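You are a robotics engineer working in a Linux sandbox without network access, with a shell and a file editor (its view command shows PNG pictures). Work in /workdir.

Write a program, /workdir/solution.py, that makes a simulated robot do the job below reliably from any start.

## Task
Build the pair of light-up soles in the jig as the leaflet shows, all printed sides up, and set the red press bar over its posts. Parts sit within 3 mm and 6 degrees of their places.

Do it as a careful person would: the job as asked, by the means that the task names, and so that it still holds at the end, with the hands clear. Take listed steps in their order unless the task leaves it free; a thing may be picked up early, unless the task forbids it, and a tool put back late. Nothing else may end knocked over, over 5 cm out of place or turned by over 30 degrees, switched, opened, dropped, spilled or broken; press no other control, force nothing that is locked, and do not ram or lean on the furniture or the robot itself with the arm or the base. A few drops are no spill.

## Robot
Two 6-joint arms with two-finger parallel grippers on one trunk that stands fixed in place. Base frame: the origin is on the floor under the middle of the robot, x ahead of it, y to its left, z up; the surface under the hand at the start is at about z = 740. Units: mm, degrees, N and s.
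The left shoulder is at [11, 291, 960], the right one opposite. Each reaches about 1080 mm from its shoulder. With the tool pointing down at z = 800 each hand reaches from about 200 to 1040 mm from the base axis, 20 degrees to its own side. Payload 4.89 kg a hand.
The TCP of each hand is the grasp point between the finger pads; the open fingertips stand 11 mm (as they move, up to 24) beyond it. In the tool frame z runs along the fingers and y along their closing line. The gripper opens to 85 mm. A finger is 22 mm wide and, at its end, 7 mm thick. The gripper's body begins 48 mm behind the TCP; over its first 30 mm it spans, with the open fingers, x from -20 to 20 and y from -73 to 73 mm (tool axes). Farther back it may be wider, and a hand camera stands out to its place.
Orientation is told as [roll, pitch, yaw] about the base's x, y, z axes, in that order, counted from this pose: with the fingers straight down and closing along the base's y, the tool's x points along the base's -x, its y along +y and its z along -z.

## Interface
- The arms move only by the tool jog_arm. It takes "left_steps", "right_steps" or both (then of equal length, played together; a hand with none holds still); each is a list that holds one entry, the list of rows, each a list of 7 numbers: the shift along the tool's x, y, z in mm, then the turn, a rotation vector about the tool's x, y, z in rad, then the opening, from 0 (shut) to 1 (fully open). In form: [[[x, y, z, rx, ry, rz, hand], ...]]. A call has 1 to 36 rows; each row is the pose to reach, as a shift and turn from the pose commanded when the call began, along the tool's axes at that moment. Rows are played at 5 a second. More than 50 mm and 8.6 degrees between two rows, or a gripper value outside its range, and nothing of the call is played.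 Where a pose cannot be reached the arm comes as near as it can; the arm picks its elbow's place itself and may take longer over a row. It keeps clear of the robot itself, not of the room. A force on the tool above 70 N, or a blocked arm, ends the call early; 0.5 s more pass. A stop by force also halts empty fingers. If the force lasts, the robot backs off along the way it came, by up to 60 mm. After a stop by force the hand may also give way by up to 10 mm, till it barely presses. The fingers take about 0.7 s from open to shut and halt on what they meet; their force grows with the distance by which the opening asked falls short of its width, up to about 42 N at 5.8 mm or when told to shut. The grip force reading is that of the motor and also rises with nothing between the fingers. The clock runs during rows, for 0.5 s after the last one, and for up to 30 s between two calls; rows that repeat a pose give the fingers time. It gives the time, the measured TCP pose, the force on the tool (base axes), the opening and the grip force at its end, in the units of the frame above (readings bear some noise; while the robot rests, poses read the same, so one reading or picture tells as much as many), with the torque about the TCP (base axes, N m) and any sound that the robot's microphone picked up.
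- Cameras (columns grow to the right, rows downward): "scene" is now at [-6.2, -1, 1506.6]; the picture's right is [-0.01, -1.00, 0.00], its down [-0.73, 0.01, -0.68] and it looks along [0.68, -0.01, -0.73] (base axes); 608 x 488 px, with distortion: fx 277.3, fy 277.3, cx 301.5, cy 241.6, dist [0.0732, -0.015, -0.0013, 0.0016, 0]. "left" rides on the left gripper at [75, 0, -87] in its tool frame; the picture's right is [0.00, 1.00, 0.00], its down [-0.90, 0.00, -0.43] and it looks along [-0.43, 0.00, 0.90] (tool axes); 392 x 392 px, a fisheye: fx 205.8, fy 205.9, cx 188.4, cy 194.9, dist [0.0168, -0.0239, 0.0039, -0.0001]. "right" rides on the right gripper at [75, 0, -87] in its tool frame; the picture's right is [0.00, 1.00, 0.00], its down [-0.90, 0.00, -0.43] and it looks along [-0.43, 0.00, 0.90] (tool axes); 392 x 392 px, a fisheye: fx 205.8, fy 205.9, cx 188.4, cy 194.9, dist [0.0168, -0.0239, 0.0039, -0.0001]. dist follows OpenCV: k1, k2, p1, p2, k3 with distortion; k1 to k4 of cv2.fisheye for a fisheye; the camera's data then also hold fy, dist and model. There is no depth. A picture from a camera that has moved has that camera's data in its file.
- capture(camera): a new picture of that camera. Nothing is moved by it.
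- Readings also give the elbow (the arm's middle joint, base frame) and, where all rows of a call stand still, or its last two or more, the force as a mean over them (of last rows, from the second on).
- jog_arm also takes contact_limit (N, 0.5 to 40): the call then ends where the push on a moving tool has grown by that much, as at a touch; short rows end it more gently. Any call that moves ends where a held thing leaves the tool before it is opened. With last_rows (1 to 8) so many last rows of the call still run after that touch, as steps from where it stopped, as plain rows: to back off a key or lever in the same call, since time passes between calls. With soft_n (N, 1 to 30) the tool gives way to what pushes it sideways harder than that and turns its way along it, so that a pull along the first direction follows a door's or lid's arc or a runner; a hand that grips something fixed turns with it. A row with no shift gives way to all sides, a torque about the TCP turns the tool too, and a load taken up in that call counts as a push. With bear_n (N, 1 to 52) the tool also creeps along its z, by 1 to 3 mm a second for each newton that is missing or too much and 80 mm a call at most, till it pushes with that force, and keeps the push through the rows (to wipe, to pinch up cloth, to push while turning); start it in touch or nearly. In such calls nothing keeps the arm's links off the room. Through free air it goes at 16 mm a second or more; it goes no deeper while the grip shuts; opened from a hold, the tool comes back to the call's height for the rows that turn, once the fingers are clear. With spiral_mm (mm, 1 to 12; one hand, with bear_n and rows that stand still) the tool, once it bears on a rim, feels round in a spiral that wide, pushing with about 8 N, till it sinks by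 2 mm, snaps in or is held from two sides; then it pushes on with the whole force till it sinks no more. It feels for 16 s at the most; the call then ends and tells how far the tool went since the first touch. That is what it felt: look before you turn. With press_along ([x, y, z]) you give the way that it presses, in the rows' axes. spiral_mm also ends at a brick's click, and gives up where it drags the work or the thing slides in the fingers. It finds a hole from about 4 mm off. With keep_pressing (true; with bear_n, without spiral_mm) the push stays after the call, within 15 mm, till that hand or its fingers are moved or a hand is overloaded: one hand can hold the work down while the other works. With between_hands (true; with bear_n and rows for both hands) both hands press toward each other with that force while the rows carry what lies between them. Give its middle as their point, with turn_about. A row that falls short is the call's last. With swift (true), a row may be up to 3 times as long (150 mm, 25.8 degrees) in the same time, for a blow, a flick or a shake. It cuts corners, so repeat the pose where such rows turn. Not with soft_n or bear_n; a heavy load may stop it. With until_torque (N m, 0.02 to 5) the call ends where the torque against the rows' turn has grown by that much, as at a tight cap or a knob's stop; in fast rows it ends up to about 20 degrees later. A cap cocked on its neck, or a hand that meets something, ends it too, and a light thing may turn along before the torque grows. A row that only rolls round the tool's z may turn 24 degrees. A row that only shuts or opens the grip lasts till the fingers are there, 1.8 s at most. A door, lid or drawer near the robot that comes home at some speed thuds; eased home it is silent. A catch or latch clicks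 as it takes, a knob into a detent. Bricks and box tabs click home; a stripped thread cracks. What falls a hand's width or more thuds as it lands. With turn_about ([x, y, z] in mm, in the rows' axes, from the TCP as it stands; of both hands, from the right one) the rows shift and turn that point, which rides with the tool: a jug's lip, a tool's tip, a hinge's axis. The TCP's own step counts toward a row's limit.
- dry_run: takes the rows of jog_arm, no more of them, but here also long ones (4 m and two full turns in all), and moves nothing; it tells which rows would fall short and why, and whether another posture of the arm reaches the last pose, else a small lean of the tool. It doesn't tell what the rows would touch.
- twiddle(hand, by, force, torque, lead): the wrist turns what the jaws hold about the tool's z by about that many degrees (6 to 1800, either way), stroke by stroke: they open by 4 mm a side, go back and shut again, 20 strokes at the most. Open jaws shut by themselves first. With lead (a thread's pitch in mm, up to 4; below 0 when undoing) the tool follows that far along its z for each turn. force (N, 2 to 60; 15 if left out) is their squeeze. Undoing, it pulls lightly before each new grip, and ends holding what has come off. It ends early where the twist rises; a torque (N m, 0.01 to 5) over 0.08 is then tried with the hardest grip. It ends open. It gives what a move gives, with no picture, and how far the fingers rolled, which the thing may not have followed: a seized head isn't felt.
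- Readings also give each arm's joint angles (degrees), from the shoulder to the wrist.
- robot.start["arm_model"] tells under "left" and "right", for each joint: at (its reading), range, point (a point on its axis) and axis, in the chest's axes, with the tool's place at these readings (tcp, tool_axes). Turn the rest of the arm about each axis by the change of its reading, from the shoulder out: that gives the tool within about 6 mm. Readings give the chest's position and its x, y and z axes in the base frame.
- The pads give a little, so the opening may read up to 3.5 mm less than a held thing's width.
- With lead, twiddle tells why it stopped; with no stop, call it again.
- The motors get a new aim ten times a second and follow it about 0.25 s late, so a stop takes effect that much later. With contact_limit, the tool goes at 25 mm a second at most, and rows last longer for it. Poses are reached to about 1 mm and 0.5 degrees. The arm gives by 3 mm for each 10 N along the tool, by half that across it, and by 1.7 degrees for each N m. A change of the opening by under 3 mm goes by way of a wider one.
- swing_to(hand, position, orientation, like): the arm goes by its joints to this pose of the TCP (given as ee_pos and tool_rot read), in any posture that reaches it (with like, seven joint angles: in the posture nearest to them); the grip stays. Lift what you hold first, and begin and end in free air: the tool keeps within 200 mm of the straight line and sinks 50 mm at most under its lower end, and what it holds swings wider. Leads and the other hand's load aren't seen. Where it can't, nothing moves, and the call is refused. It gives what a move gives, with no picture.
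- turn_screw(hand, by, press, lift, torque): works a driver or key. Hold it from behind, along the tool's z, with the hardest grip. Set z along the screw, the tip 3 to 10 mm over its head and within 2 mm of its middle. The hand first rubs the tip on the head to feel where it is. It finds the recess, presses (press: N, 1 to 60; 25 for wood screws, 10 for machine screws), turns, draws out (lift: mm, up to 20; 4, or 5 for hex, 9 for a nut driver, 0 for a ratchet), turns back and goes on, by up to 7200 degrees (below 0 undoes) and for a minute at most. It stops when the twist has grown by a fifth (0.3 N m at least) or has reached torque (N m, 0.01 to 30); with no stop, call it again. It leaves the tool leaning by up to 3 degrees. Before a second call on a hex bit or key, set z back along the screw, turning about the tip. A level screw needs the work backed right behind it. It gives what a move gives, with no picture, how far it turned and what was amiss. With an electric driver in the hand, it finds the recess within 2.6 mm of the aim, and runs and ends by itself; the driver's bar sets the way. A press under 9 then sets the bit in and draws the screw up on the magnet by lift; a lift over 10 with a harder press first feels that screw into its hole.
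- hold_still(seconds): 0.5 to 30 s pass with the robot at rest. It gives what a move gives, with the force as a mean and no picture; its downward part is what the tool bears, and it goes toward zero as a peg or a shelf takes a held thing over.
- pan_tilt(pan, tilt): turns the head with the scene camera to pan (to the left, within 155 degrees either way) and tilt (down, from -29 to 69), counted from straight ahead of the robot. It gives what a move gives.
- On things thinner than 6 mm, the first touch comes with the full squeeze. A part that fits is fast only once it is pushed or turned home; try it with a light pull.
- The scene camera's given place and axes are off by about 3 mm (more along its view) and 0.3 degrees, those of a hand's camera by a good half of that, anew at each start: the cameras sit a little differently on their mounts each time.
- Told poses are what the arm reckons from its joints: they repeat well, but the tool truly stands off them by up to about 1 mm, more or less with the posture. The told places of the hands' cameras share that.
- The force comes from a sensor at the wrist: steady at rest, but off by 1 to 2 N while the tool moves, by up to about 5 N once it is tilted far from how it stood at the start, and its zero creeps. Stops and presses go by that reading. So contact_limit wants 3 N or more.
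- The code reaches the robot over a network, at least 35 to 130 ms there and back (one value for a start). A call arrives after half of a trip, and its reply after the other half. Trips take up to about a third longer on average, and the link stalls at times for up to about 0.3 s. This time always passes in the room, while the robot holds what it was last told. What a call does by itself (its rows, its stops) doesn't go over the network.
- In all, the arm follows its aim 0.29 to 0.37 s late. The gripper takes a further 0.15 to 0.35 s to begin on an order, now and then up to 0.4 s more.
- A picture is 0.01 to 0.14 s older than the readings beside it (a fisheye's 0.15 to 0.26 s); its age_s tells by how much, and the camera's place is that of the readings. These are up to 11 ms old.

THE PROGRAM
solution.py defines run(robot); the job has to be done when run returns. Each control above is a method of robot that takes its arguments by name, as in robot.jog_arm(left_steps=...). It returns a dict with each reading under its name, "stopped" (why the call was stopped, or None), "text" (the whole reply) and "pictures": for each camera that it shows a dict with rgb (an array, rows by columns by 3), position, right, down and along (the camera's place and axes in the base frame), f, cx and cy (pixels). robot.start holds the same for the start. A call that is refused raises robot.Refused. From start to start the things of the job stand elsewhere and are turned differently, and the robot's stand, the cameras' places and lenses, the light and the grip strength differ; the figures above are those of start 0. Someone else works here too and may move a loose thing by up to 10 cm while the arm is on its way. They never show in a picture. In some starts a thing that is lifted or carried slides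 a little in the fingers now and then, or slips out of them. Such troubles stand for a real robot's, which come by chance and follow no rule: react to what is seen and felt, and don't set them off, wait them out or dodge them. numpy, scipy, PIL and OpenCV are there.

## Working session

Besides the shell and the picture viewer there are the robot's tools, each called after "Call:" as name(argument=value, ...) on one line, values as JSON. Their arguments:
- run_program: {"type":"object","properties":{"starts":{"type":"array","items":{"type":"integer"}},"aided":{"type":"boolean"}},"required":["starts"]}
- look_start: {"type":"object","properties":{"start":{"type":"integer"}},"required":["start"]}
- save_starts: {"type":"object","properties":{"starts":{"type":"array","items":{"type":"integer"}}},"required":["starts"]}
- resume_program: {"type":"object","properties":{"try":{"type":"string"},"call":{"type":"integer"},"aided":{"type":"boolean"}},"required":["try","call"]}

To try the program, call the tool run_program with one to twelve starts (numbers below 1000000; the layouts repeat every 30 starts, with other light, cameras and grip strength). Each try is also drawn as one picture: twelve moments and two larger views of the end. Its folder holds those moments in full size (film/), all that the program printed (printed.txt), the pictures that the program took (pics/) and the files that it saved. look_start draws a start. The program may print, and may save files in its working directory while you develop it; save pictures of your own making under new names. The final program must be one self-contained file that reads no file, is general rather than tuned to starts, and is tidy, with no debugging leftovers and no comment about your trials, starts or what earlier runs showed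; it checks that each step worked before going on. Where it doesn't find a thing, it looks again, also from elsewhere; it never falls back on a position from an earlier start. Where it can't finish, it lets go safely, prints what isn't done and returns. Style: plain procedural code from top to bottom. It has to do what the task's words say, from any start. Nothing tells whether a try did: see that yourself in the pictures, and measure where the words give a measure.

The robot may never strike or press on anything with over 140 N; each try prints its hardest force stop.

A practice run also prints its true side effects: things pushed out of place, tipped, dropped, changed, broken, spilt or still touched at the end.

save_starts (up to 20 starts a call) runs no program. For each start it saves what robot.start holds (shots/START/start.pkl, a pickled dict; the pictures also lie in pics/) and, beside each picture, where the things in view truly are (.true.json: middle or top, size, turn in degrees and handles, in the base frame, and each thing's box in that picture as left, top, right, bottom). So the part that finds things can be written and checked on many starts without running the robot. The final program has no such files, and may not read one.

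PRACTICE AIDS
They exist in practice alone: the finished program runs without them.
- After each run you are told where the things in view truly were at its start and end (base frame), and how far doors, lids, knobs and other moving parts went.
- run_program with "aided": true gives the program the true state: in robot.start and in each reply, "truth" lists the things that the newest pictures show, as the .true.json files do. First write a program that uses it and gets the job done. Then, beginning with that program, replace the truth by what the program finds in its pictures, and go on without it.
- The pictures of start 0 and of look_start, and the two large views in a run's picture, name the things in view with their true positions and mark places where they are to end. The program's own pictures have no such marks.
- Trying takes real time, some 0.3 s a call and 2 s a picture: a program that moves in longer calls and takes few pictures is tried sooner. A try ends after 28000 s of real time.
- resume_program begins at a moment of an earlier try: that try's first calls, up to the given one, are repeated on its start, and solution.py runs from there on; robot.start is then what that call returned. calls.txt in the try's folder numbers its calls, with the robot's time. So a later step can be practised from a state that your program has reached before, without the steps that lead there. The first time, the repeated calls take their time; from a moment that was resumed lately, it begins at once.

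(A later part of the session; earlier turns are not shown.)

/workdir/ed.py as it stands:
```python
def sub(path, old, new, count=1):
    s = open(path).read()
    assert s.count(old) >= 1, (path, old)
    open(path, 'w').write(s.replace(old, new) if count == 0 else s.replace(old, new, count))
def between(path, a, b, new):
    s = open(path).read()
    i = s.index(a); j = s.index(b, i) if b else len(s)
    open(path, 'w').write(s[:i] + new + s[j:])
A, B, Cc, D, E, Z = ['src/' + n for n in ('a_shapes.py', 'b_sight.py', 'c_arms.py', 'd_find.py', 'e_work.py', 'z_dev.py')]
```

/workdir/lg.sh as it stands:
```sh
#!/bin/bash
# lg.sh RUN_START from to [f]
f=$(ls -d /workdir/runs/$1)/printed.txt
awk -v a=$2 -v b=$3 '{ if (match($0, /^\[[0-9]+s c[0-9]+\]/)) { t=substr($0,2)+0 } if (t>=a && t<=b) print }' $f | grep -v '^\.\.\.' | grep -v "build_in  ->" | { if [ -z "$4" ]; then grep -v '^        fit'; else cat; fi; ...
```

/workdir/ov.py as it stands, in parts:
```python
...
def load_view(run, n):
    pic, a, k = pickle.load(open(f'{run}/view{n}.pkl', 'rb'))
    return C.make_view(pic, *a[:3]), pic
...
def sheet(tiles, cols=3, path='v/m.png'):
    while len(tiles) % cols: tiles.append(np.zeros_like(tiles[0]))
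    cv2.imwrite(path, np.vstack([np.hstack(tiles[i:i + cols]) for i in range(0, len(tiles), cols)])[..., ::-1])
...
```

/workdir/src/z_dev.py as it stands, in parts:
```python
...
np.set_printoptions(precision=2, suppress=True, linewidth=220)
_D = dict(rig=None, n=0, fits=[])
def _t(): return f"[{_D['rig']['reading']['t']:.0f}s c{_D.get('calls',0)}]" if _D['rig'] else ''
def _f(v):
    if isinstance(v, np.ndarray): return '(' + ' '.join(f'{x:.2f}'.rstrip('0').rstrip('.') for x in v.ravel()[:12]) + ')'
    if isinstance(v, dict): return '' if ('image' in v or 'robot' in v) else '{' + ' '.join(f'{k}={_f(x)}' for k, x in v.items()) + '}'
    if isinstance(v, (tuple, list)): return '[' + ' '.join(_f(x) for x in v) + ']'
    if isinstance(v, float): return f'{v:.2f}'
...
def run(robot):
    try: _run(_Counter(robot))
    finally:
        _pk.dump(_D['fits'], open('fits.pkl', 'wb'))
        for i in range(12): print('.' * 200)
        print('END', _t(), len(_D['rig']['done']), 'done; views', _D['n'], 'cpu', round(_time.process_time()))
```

Call:
run_program(starts=[0,1,2,3,5,6,7,11])

```text
start 0: the program ran to its end; ended at 474 s after 279 calls; force stops 0; side effects: none; picture: runs/010_start0/film.png
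truly, at the start (base frame, mm): left outsole middle [746.0, -147.0, 749.0], turned -100.0 degrees; light module middle [838.0, 73.0, 746.0], turned 161.0 degrees; arch support middle [765.0, -350.0, 746.0], turned -150.0 degrees; toe cushion middle [782.0, -6.0, 746.0], turned -85.0 degrees; left midsole middle [574.0, 403.0, 759.0], turned -109.0 degrees; left insole middle [639.0, -348.0, 758.0], turned -95.0 degrees; right outsole middle [767.0, 232.0, 749.0], turned -112.0 degrees; light module middle [769.0, 394.0, 746.0], turned -139.0 degrees; arch support middle [927.0, -232.0, 746.0], turned 124.0 degrees; toe cushion middle [942.0, -307.0, 746.0], turned -72.0 degrees; right midsole middle [644.0, -255.0, 759.0], turned -92.0 degrees; right insole middle [602.0, 492.0, 758.0], turned -106.0 degrees; press bar middle [699.0, -503.0, 752.0], turned -34.0 degrees; wooden rest middle [639.0, -301.0, 748.0], turned -93.0 degrees
truly, at the end (base frame, mm): left outsole middle [666.0, 102.0, 757.0], turned -90.0 degrees; left insole middle [665.0, 103.0, 766.0], turned -90.0 degrees; right outsole middle [665.0, -3.0, 757.0], turned -90.0 degrees; right insole middle [665.0, -3.0, 766.0], turned -90.0 degrees; press bar middle [620.0, 50.0, 780.0], turned 90.0 degrees; wooden rest middle [585.0, 448.0, 748.0], turned -108.0 degrees; wooden rest middle [639.0, -301.0, 748.0], turned -93.0 degrees
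 -0.27 0.24) 
[470s c278]   build_in  -> True 
........................................................................................................................................................................................................
........................................................................................................................................................................................................
........................................................................................................................................................................................................
........................................................................................................................................................................................................
........................................................................................................................................................................................................
........................................................................................................................................................................................................
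........................................................................................................................................................................................................
........................................................................................................................................................................................................
........................................................................................................................................................................................................
........................................................................................................................................................................................................
........................................................................................................................................................................................................
........................................................................................................................................................................................................
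END [474s c279] 13 done; views 59 cpu 20

start 1: the program ran to its end; ended at 155 s after 89 calls; force stops 0; side effects: none; picture: runs/010_start1/film.png
truly, at the start (base frame, mm): left outsole middle [654.0, -45.0, 749.0], turned -74.0 degrees; light module middle [494.0, 235.0, 746.0], turned 177.0 degrees; arch support middle [733.0, -183.0, 746.0], turned 91.0 degrees; toe cushion middle [883.0, -123.0, 746.0], turned -37.0 degrees; left midsole middle [532.0, 480.0, 759.0], turned -99.0 degrees; left insole middle [593.0, -263.0, 758.0], turned -87.0 degrees; right outsole middle [705.0, 353.0, 749.0], turned -99.0 degrees; light module middle [692.0, 441.0, 746.0], turned 42.0 degrees; arch support middle [759.0, -236.0, 746.0], turned 75.0 degrees; toe cushion middle [936.0, -237.0, 746.0], turned -54.0 degrees; right midsole middle [585.0, -171.0, 759.0], turned -84.0 degrees; right insole middle [545.0, 572.0, 758.0], turned -96.0 degrees; press bar middle [684.0, -387.0, 752.0], turned -164.0 degrees; wooden rest middle [586.0, -217.0, 748.0], turned -85.0 degrees; leaflet middle [944.0, 207.0, 873.0], turned -88.0 degrees; wooden rest middle [536.0, 527.0, 748.0], turned -98.0 degrees
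truly, at the end (base frame, mm): left outsole middle [615.0, 202.0, 757.0], turned -90.0 degrees; light module middle [494.0, 235.0, 746.0], turned 177.0 degrees; arch support middle [733.0, -183.0, 746.0], turned 91.0 degrees; toe cushion middle [883.0, -123.0, 746.0], turned -37.0 degrees; left midsole middle [532.0, 480.0, 759.0], turned -99.0 degrees; left insole middle [593.0, -263.0, 758.0], turned -87.0 degrees; right outsole middle [687.0, 344.0, 749.0], turned 82.0 degrees; light module middle [692.0, 441.0, 746.0], turned 42.0 degrees; arch support middle [759.0, -236.0, 746.0], turned 75.0 degrees; toe cushion middle [936.0, -237.0, 746.0], turned -54.0 degrees; right midsole middle [585.0, -171.0, 759.0], turned -84.0 degrees; right insole middle [545.0, 572.0, 758.0], turned -96.0 degrees; press bar middle [684.0, -387.0, 752.0], turned -164.0 degrees; wooden rest middle [536.0, 527.0, 748.0], turned -98.0 degrees
e 
[155s c89]   survey [] ->  
Not done: outsole
........................................................................................................................................................................................................
........................................................................................................................................................................................................
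........................................................................................................................................................................................................
........................................................................................................................................................................................................
........................................................................................................................................................................................................
........................................................................................................................................................................................................
........................................................................................................................................................................................................
........................................................................................................................................................................................................
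........................................................................................................................................................................................................
........................................................................................................................................................................................................
........................................................................................................................................................................................................
........................................................................................................................................................................................................
END [155s c89] 1 done; views 27 cpu 14

start 2: the program ran to its end; ended at 240 s after 139 calls; force stops 0; side effects: none; picture: runs/010_start2/film.png
truly, at the start (base frame, mm): left outsole middle [608.0, -69.0, 749.0], turned -96.0 degrees; light module middle [438.0, 491.0, 746.0], turned -94.0 degrees; arch support middle [796.0, -63.0, 746.0], turned 107.0 degrees; toe cushion middle [756.0, -162.0, 746.0], turned -14.0 degrees; left midsole middle [728.0, 308.0, 759.0], turned -81.0 degrees; left insole middle [611.0, -293.0, 758.0], turned -87.0 degrees; right outsole middle [417.0, 220.0, 749.0], turned -93.0 degrees; light module middle [730.0, 51.0, 746.0], turned 86.0 degrees; arch support middle [734.0, 135.0, 746.0], turned -62.0 degrees; toe cushion middle [802.0, -256.0, 746.0], turned -123.0 degrees; right midsole middle [605.0, -200.0, 759.0], turned -84.0 degrees; right insole middle [711.0, 399.0, 758.0], turned -78.0 degrees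; press bar middle [564.0, -377.0, 752.0], turned -178.0 degrees; wooden rest middle [605.0, -247.0, 748.0], turned -86.0 degrees; wooden rest middle [717.0, 353.0, 748.0], turned -79.0 degrees; leaflet middle [950.0, 92.0, 873.0], turned -92.0 degrees
truly, at the end (base frame, mm): left outsole middle [615.0, 153.0, 757.0], turned -90.0 degrees; light module middle [562.0, 152.0, 758.0], turned -89.0 degrees; arch support middle [796.0, -63.0, 746.0], turned 107.0 degrees; toe cushion middle [756.0, -162.0, 746.0], turned -14.0 degrees; left midsole middle [728.0, 308.0, 759.0], turned -81.0 degrees; left insole middle [611.0, -293.0, 758.0], turned -87.0 degrees; right outsole middle [615.0, 47.0, 757.0], turned -91.0 degrees; light module middle [561.0, 49.0, 758.0], turned 90.0 degrees; arch support middle [734.0, 135.0, 746.0], turned -62.0 degrees; toe cushion middle [802.0, -256.0, 746.0], turned -123.0 degrees; right midsole middle [605.0, -200.0, 759.0], turned -84.0 degrees; right insole middle [711.0, 399.0, 758.0], turned -78.0 degrees; press bar middle [564.0, -377.0, 752.0], turned -178.0 degrees; wooden rest middle [717.0, 353.0, 748.0], turned -79.0 degrees
s c139]   survey [] ->  
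Not done: arch support
........................................................................................................................................................................................................
........................................................................................................................................................................................................
........................................................................................................................................................................................................
........................................................................................................................................................................................................
........................................................................................................................................................................................................
........................................................................................................................................................................................................
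........................................................................................................................................................................................................
........................................................................................................................................................................................................
........................................................................................................................................................................................................
........................................................................................................................................................................................................
........................................................................................................................................................................................................
........................................................................................................................................................................................................
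END [240s c139] 4 done; views 40 cpu 11

start 3: the program ran to its end; ended at 287 s after 159 calls; force stops 0; side effects: none; picture: runs/010_start3/film.png
truly, at the start (base frame, mm): left outsole middle [556.0, -99.0, 749.0], turned -90.0 degrees; light module middle [794.0, 212.0, 746.0], turned -88.0 degrees; arch support middle [735.0, 94.0, 746.0], turned 21.0 degrees; toe cushion middle [828.0, -303.0, 746.0], turned -17.0 degrees; left midsole middle [660.0, 454.0, 759.0], turned -60.0 degrees; left insole middle [549.0, -302.0, 758.0], turned -85.0 degrees; right outsole middle [585.0, 306.0, 749.0], turned 106.0 degrees; light module middle [726.0, 289.0, 746.0], turned -100.0 degrees; arch support middle [798.0, 106.0, 746.0], turned -1.0 degrees; toe cushion middle [520.0, -421.0, 746.0], turned 142.0 degrees; right midsole middle [538.0, -210.0, 759.0], turned -82.0 degrees; right insole middle [611.0, 533.0, 758.0], turned -57.0 degrees; press bar middle [759.0, -97.0, 752.0], turned 91.0 degrees; wooden rest middle [540.0, -256.0, 748.0], turned -83.0 degrees; leaflet middle [943.0, 138.0, 873.0], turned -90.0 degrees; wooden rest middle [633.0, 492.0, 748.0], turned -58.0 degrees
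truly, at the end (base frame, mm): left outsole middle [615.0, 153.0, 757.0], turned -90.0 degrees; light module middle [562.0, 48.0, 758.0], turned -89.0 degrees; arch support middle [735.0, 94.0, 746.0], turned 21.0 degrees; toe cushion middle [828.0, -303.0, 746.0], turned -17.0 degrees; left midsole middle [660.0, 454.0, 759.0], turned -60.0 degrees; left insole middle [549.0, -302.0, 758.0], turned -85.0 degrees; right outsole middle [615.0, 47.0, 757.0], turned -90.0 degrees; light module middle [561.0, 152.0, 758.0], turned -89.0 degrees; arch support middle [604.0, 152.0, 758.0], turned 90.0 degrees; toe cushion middle [520.0, -421.0, 746.0], turned 142.0 degrees; right midsole middle [538.0, -210.0, 759.0], turned -82.0 degrees; right insole middle [611.0, 533.0, 758.0], turned -57.0 degrees; press bar middle [759.0, -97.0, 752.0], turned 91.0 degrees; wooden rest middle [633.0, 492.0, 748.0], turned -58.0 degrees; wooden rest middle [540.0, -256.0, 748.0], turned -83.0 degrees
s c159]   survey [] ->  
Not done: arch support
........................................................................................................................................................................................................
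........................................................................................................................................................................................................
........................................................................................................................................................................................................
........................................................................................................................................................................................................
........................................................................................................................................................................................................
........................................................................................................................................................................................................
........................................................................................................................................................................................................
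........................................................................................................................................................................................................
........................................................................................................................................................................................................
........................................................................................................................................................................................................
........................................................................................................................................................................................................
........................................................................................................................................................................................................
END [286s c159] 5 done; views 44 cpu 11

start 5: the program ran to its end; ended at 256 s after 155 calls; force stops 0; side effects: none; picture: runs/010_start5/film.png
truly, at the start (base frame, mm): left outsole middle [644.0, -123.0, 749.0], turned -103.0 degrees; light module middle [919.0, 365.0, 746.0], turned 22.0 degrees; arch support middle [773.0, -221.0, 746.0], turned 108.0 degrees; toe cushion middle [846.0, -61.0, 746.0], turned 3.0 degrees; left midsole middle [617.0, 386.0, 759.0], turned -94.0 degrees; left insole middle [616.0, -352.0, 758.0], turned -81.0 degrees; right outsole middle [570.0, 252.0, 749.0], turned 95.0 degrees; light module middle [789.0, 316.0, 746.0], turned -11.0 degrees; arch support middle [783.0, -100.0, 746.0], turned 130.0 degrees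; toe cushion middle [839.0, -330.0, 746.0], turned 111.0 degrees; right midsole middle [599.0, -261.0, 759.0], turned -78.0 degrees; right insole middle [621.0, 478.0, 758.0], turned -91.0 degrees; press bar middle [724.0, -513.0, 752.0], turned -26.0 degrees; wooden rest middle [605.0, -307.0, 748.0], turned -79.0 degrees; wooden rest middle [616.0, 432.0, 748.0], turned -92.0 degrees
truly, at the end (base frame, mm): left outsole middle [715.0, 102.0, 757.0], turned -89.0 degrees; light module middle [662.0, -2.0, 758.0], turned 91.0 degrees; arch support middle [773.0, -221.0, 746.0], turned 108.0 degrees; toe cushion middle [846.0, -61.0, 746.0], turned 3.0 degrees; left midsole middle [617.0, 386.0, 759.0], turned -94.0 degrees; left insole middle [616.0, -352.0, 758.0], turned -81.0 degrees; right outsole middle [715.0, -3.0, 757.0], turned -90.0 degrees; light module middle [661.0, 101.0, 758.0], turned -89.0 degrees; arch support middle [783.0, -100.0, 746.0], turned 130.0 degrees; toe cushion middle [839.0, -330.0, 746.0], turned 111.0 degrees; right midsole middle [599.0, -261.0, 759.0], turned -78.0 degrees; right insole middle [621.0, 478.0, 758.0], turned -91.0 degrees; press bar middle [724.0, -513.0, 752.0], turned -26.0 degrees; wooden rest middle [616.0, 432.0, 748.0], turned -92.0 degrees; wooden rest middle [605.0, -307.0, 748.0], turned -79.0 degrees
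s c155]   survey [] ->  
Not done: arch support
........................................................................................................................................................................................................
........................................................................................................................................................................................................
........................................................................................................................................................................................................
........................................................................................................................................................................................................
........................................................................................................................................................................................................
........................................................................................................................................................................................................
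........................................................................................................................................................................................................
........................................................................................................................................................................................................
........................................................................................................................................................................................................
........................................................................................................................................................................................................
........................................................................................................................................................................................................
........................................................................................................................................................................................................
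END [256s c155] 4 done; views 48 cpu 16

start 6: the program ran to its end; ended at 257 s after 137 calls; force stops 0; side effects: none; picture: runs/010_start6/film.png
truly, at the start (base frame, mm): left outsole middle [597.0, 18.0, 749.0], turned -98.0 degrees; light module middle [680.0, 371.0, 746.0], turned -115.0 degrees; arch support middle [738.0, 24.0, 746.0], turned -53.0 degrees; toe cushion middle [836.0, -72.0, 746.0], turned -176.0 degrees; left midsole middle [487.0, 501.0, 759.0], turned -80.0 degrees; left insole middle [569.0, -195.0, 758.0], turned -102.0 degrees; right outsole middle [462.0, 360.0, 749.0], turned 103.0 degrees; light module middle [643.0, 613.0, 746.0], turned 148.0 degrees; arch support middle [746.0, -202.0, 746.0], turned 124.0 degrees; toe cushion middle [824.0, -215.0, 746.0], turned 60.0 degrees; right midsole middle [586.0, -104.0, 759.0], turned -99.0 degrees; right insole middle [468.0, 592.0, 758.0], turned -77.0 degrees; press bar middle [665.0, -344.0, 752.0], turned 28.0 degrees; wooden rest middle [574.0, -149.0, 748.0], turned -101.0 degrees
truly, at the end (base frame, mm): left outsole middle [615.0, 252.0, 757.0], turned -90.0 degrees; light module middle [561.0, 251.0, 758.0], turned -89.0 degrees; arch support middle [738.0, 24.0, 746.0], turned -53.0 degrees; toe cushion middle [836.0, -72.0, 746.0], turned -176.0 degrees; left midsole middle [487.0, 501.0, 759.0], turned -80.0 degrees; left insole middle [569.0, -195.0, 758.0], turned -102.0 degrees; right outsole middle [615.0, 147.0, 757.0], turned -90.0 degrees; light module middle [561.0, 148.0, 758.0], turned 91.0 degrees; arch support middle [746.0, -202.0, 746.0], turned 124.0 degrees; toe cushion middle [824.0, -215.0, 746.0], turned 60.0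 degrees; right midsole middle [586.0, -104.0, 759.0], turned -99.0 degrees; right insole middle [468.0, 592.0, 758.0], turned -77.0 degrees; press bar middle [665.0, -344.0, 752.0], turned 28.0 degrees; wooden rest middle [474.0, 546.0, 748.0], turned -78.0 degrees; green last middle [620.0, -870.0, 773.0], turned -102.0 degrees
s c137]   survey [] ->  
Not done: arch support
........................................................................................................................................................................................................
........................................................................................................................................................................................................
........................................................................................................................................................................................................
........................................................................................................................................................................................................
........................................................................................................................................................................................................
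........................................................................................................................................................................................................
........................................................................................................................................................................................................
........................................................................................................................................................................................................
........................................................................................................................................................................................................
........................................................................................................................................................................................................
........................................................................................................................................................................................................
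........................................................................................................................................................................................................
END [257s c137] 4 done; views 39 cpu 12

start 7: the program ran to its end; ended at 280 s after 151 calls; force stops 0; side effects: none; picture: runs/010_start7/film.png
truly, at the start (base frame, mm): left outsole middle [613.0, -114.0, 749.0], turned -110.0 degrees; light module middle [925.0, 420.0, 746.0], turned 139.0 degrees; arch support middle [811.0, -36.0, 746.0], turned -49.0 degrees; toe cushion middle [870.0, -179.0, 746.0], turned -83.0 degrees; left midsole middle [680.0, 441.0, 759.0], turned -68.0 degrees; left insole middle [572.0, -337.0, 758.0], turned -84.0 degrees; right outsole middle [745.0, 274.0, 749.0], turned -93.0 degrees; light module middle [784.0, 116.0, 746.0], turned 28.0 degrees; arch support middle [834.0, -94.0, 746.0], turned -13.0 degrees; toe cushion middle [849.0, 132.0, 746.0], turned 11.0 degrees; right midsole middle [560.0, -244.0, 759.0], turned -81.0 degrees; right insole middle [643.0, 526.0, 758.0], turned -65.0 degrees; press bar middle [690.0, -438.0, 752.0], turned 178.0 degrees; wooden rest middle [563.0, -291.0, 748.0], turned -83.0 degrees
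truly, at the end (base frame, mm): left outsole middle [665.0, 152.0, 757.0], turned -90.0 degrees; light module middle [611.0, 152.0, 758.0], turned 90.0 degrees; arch support middle [811.0, -36.0, 746.0], turned -49.0 degrees; toe cushion middle [870.0, -179.0, 746.0], turned -83.0 degrees; left midsole middle [680.0, 441.0, 759.0], turned -68.0 degrees; left insole middle [572.0, -337.0, 758.0], turned -84.0 degrees; right outsole middle [665.0, 47.0, 757.0], turned -90.0 degrees; light module middle [611.0, 48.0, 758.0], turned -90.0 degrees; arch support middle [834.0, -94.0, 746.0], turned -13.0 degrees; toe cushion middle [849.0, 132.0, 746.0], turned 11.0 degrees; right midsole middle [560.0, -244.0, 759.0], turned -81.0 degrees; right insole middle [643.0, 526.0, 758.0], turned -65.0 degrees; press bar middle [690.0, -438.0, 752.0], turned 178.0 degrees; wooden rest middle [659.0, 482.0, 748.0], turned -66.0 degrees; wooden rest middle [563.0, -291.0, 748.0], turned -83.0 degrees
s c151]   survey [] ->  
Not done: arch support
........................................................................................................................................................................................................
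........................................................................................................................................................................................................
........................................................................................................................................................................................................
........................................................................................................................................................................................................
........................................................................................................................................................................................................
........................................................................................................................................................................................................
........................................................................................................................................................................................................
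........................................................................................................................................................................................................
........................................................................................................................................................................................................
........................................................................................................................................................................................................
........................................................................................................................................................................................................
........................................................................................................................................................................................................
END [280s c151] 4 done; views 41 cpu 12

start 11: the program ran to its end; ended at 275 s after 158 calls; force stops 0; side effects: none; picture: runs/010_start11/film.png
truly, at the start (base frame, mm): left outsole middle [619.0, -68.0, 749.0], turned -104.0 degrees; light module middle [879.0, 570.0, 746.0], turned -93.0 degrees; arch support middle [917.0, -286.0, 746.0], turned 10.0 degrees; toe cushion middle [791.0, 37.0, 746.0], turned -126.0 degrees; left midsole middle [580.0, 498.0, 759.0], turned -81.0 degrees; left insole middle [579.0, -289.0, 758.0], turned -82.0 degrees; right outsole middle [639.0, 345.0, 749.0], turned -85.0 degrees; light module middle [794.0, 142.0, 746.0], turned 99.0 degrees; arch support middle [778.0, -30.0, 746.0], turned 156.0 degrees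; toe cushion middle [737.0, -455.0, 746.0], turned 24.0 degrees; right midsole middle [564.0, -198.0, 759.0], turned -79.0 degrees; right insole middle [563.0, 589.0, 758.0], turned -78.0 degrees; press bar middle [773.0, -372.0, 752.0], turned 1.0 degrees; wooden rest middle [568.0, -244.0, 748.0], turned -81.0 degrees; leaflet middle [987.0, 122.0, 873.0], turned -90.0 degrees
truly, at the end (base frame, mm): left outsole middle [665.0, 203.0, 757.0], turned -90.0 degrees; light module middle [611.0, 202.0, 758.0], turned -90.0 degrees; arch support middle [917.0, -286.0, 746.0], turned 10.0 degrees; toe cushion middle [791.0, 37.0, 746.0], turned -126.0 degrees; left midsole middle [580.0, 498.0, 759.0], turned -81.0 degrees; left insole middle [579.0, -289.0, 758.0], turned -82.0 degrees; right outsole middle [665.0, 98.0, 757.0], turned -90.0 degrees; light module middle [611.0, 98.0, 758.0], turned 91.0 degrees; arch support middle [778.0, -30.0, 746.0], turned 156.0 degrees; toe cushion middle [737.0, -455.0, 746.0], turned 24.0 degrees; right midsole middle [564.0, -198.0, 759.0], turned -79.0 degrees; right insole middle [563.0, 589.0, 758.0], turned -78.0 degrees; press bar middle [773.0, -372.0, 752.0], turned 1.0 degrees; wooden rest middle [569.0, 543.0, 748.0], turned -79.0 degrees; wooden rest middle [568.0, -244.0, 748.0], turned -81.0 degrees
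s c158]   survey [] ->  
Not done: arch support
........................................................................................................................................................................................................
........................................................................................................................................................................................................
........................................................................................................................................................................................................
........................................................................................................................................................................................................
........................................................................................................................................................................................................
........................................................................................................................................................................................................
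........................................................................................................................................................................................................
........................................................................................................................................................................................................
........................................................................................................................................................................................................
........................................................................................................................................................................................................
........................................................................................................................................................................................................
........................................................................................................................................................................................................
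END [274s c158] 4 done; views 47 cpu 15
```

```bash
cd /workdir; python3 - <<'EOF'
from ed import *
sub(Z, "_D = dict(rig=None, n=0, fits=[])", "_D = dict(rig=None, n=0, fits=[])\nimport builtins as _b\n_log = open('log.txt', 'w')\ndef print(*a):\n    _b.print(*a, file=_log, flush=True)\n    if str(a[0]).startswith(('Not done', 'END')): _b.print(*a)")
sub(Z, "        for i in range(12): print('.' * 200)\n", "")
sub('lg.sh', 'f=$(ls -d /workdir/runs/$1)/printed.txt', 'd=$(ls -d /workdir/runs/$1); f=$d/log.txt; [ -f $f ] || f=$d/printed.txt')
EOF
./lg.sh 010_start1 84 125 f | head -30; ./lg.sh 010_start6 180 215 f | tail -22; ./lg.sh 010_start5 180 205 f | tail -12;  ./lg.sh 010_start3 232 262 f | tail -12
```

```text
[85s c47]   check_seat [right outsole left] -> (-0.22 0.04 -0.33 -0.25 -0.35 -0) 
[85s c47] > build_in [ outsole (698.76 354.76 740 -6 0 0)] {}
        fit [12] (704.1 354.53 740.67 -8.58 -0.02 0.13) q=0.45
        fit [12] (703.96 353.5 741.03 -8.92 -0.17 -0.03) q=0.87
[94s c51]   identify [outsole] -> [right (703.96 353.5 741.03 -8.92 -0.17 -0.03)] 
      plan {hand=left grip=(-28 0 27.7 0 0 0) width=58.50 direct=True cost=5.33}
        fit [12, 13] (703.85 353.43 740.85 -8.88 -0.18 -0.05) q=0.84
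        fit [13] (703.75 353.38 740.83 -8.85 -0.12 -0.05) q=0.84
      move left touch ok (675.8 358.3 768.2 -8.9 -0.2 -0.2) want (676.18 357.75 768.46 -8.88 0 0) F [-0.1, 0.8, 0.9] gap 68.0  
      move left  ok (675.8 358 768.7 -8.9 -0.1 0.2) want  F [0.1, 0.1, 0.9] gap 58.8  
[104s c57]   grasp [outsole right] -> (28.37 -0.27 -27.9 0.02 -0.08 -0.25) 
[104s c57] > insert [ outsole right left (28.37 -0.27 -27.9 0.02 -0.08 -0.25) 58.50] {}
      move left  STOP (595.1 128.4 844.7 -1.2 0.2 0.1) want (585.69 98.38 792.07 -0.09 0.08 0) F [-0.6, 0.9, 0.2] gap 51.5 : the held thing left the tool; the commanded pose is now the 
[107s c58]   insert  -> False 
      move left  ok (596 128.6 844.4 -1.3 0.2 0.1) want  F [-0.1, 0.5, 0.1] gap 63.6  
        fit [14] (612.97 96.63 743.82 -1.23 -2.85 0.69) q=0.15
[113s c63]   check_seat [left outsole right] -> None 
[117s c65]   survey [] ->  
[117s c65] > build_in [ outsole (536.76 489.76 740 -12 0 0)] {}
        fit [16] (532.16 480.31 739.13 -13.17 0.12 -0.03) q=0.12
        fit [16] (527.95 480.26 741.77 -13.47 -0.08 0.01) q=0.16
        fit [16] (531.92 478.34 735.79 -10.46 5.4 -14.28) q=0.14
        fit [16] (527.85 480.6 742.43 -13.64 -0.97 1.83) q=0.16
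[121s c67]   identify [outsole] -> None 
[124s c69]   survey [] ->  
[124s c69] > build_in [ outsole (536.76 489.76 740 -12 0 0)] {}
        fit [18] (532.23 480.18 739.36 -13.15 0.08 -0) q=0.12
        fit [18] (528.05 479.99 741.95 -13.17 -0.08 0) q=0.16
        fit [18] (531.9 479.03 735.3 -11.19 5.93 -11.96) q=0.18
        fit [18] (527.83 481.36 741.56 -12.99 -3.28 6.21) q=0.17
[183s c97]   measure_held [left light module right] -> (-0.98 1.19 -31.07 0 0.11 -0.2) 
        fit [22] (615.03 148.59 748.46 -0.2 0.02 0) q=0.74
      move left bear ok (562.4 148.2 783.3 -0.2 -0.2 -0.1) want  F [-1.1, 1.0, 7.4] gap 22.0  
      entered 5.3 of 5.0 goal [562.24 148.19 783.61  -0.2   -0.11   0.  ] off [0.16 0.01 0.  ]
[188s c99]   insert  -> True 
      move left  ok (562.3 148.2 783.4 -0.2 -0.2 -0.2) want  F [-0.1, 0.5, 0.3] gap 26.8  
        fit [23] (561.52 149.27 752.46 0.01 0.58 -0.02) q=0.74
        fit [23] (615.49 148.43 748.54 -0.2 -0.03 -0) q=0.79
[196s c105]   check_seat [left light module right] -> (0.19 -0.11 -0.07 0.21 0.58 -0.02) 
[196s c105] > build_in [ arch support (675.15 787.15 740 45 0 0)] {}
[202s c107]   identify [arch support] -> None 
[204s c109]   survey [] ->  
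[204s c109] > build_in [ arch support (681.15 793.15 740 45 0 0)] {}
[209s c111]   identify [arch support] -> None 
[212s c113]   survey [] ->  
[212s c113] > build_in [ arch support (681.15 793.15 740 45 0 0)] {}
        fit [26] (672.67 384.36 739.65 112.38 -26.01 -8.52) q=0.40
[196s c111]   identify [arch support] -> None 
[198s c113]   survey [] ->  
[198s c113] > build_in [ arch support (669.15 391.15 740 30 0 0)] {}
        fit [28] (658.71 384.96 740.54 141.51 -0 -0.04) q=0.25
        fit [28] (600.58 383.8 740.78 -4.25 0.02 -0.14) q=0.56
[202s c115]   identify [arch support] -> [left (600.58 383.8 740.78 -4.25 0.02 -0.14)] 
        fit [29] (559.09 388.4 739.44 143.54 0.02 0.11) q=0.32
        fit [29] (672.88 435.66 739.91 88.18 -0.02 -0.04) q=0.50
        fit [29] (557.96 388.62 735.47 142.97 -4.09 5.42) q=0.39
        fit [29] (676.94 438.02 728.94 96.3 -18.8 1.52) q=0.50
[204s c117]   identify [arch support] -> None 
[236s c129]   insert  -> True 
      move left  ok (605.2 151.7 784.8 -0 1.8 -0.1) want  F [-0.3, -0.3, 0.3] gap 20.4  
        fit [32] (604.75 151.11 752.35 0.61 -0.07 -0) q=0.94
        fit [32] (615.82 151.87 748.45 0.18 -0.03 0.01) q=0.80
[244s c135]   check_seat [left arch support left] -> (-0.74 -0.29 -0.08 0.43 -0.07 -0) 
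[244s c135] > build_in [ arch support (669.15 787.15 740 30 0 0)] {}
[249s c137]   identify [arch support] -> None 
[253s c139]   survey [] ->  
[253s c139] > build_in [ arch support (669.15 787.15 740 30 0 0)] {}
[256s c141]   identify [arch support] -> None 
[259s c143]   survey [] ->  
[259s c143] > build_in [ arch support (669.15 787.15 740 30 0 0)] {}
```

```bash
cd /workdir; python3 - <<'EOF'
import ov, cv2, numpy as np, core as C
t=[]
for run,n,box in (('010_start1',15,(150,330,150,390)),('010_start1',16,None),('010_start6',25,(140,380,0,320)),('010_start5',27,(150,330,150,390))):
    v,_=ov.load_view('runs/'+run,n)
    img=np.clip(v['image'],0,255).astype(np.uint8)
    if box: img=img[box[0]:box[1],box[2]:box[3]]
    t.append(cv2.resize(img,(720,540),interpolation=cv2.INTER_CUBIC))
ov.sheet(t,2)
EOF
sed -n 55,60p runs/010_start1/calls.txt; ls runs/010_start1/film
```

```text
55 100.5 s jog_arm
56 102.8 s jog_arm
57 104.2 s jog_arm
58 106.8 s jog_arm
59 109.0 s jog_arm
60 110.4 s jog_arm
00_0s.png
01_16s.png
02_28s.png
03_48s.png
04_60s.png
05_79s.png
06_91s.png
07_109s.png
08_117s.png
09_130s.png
10_143s.png
11_155s.png
```

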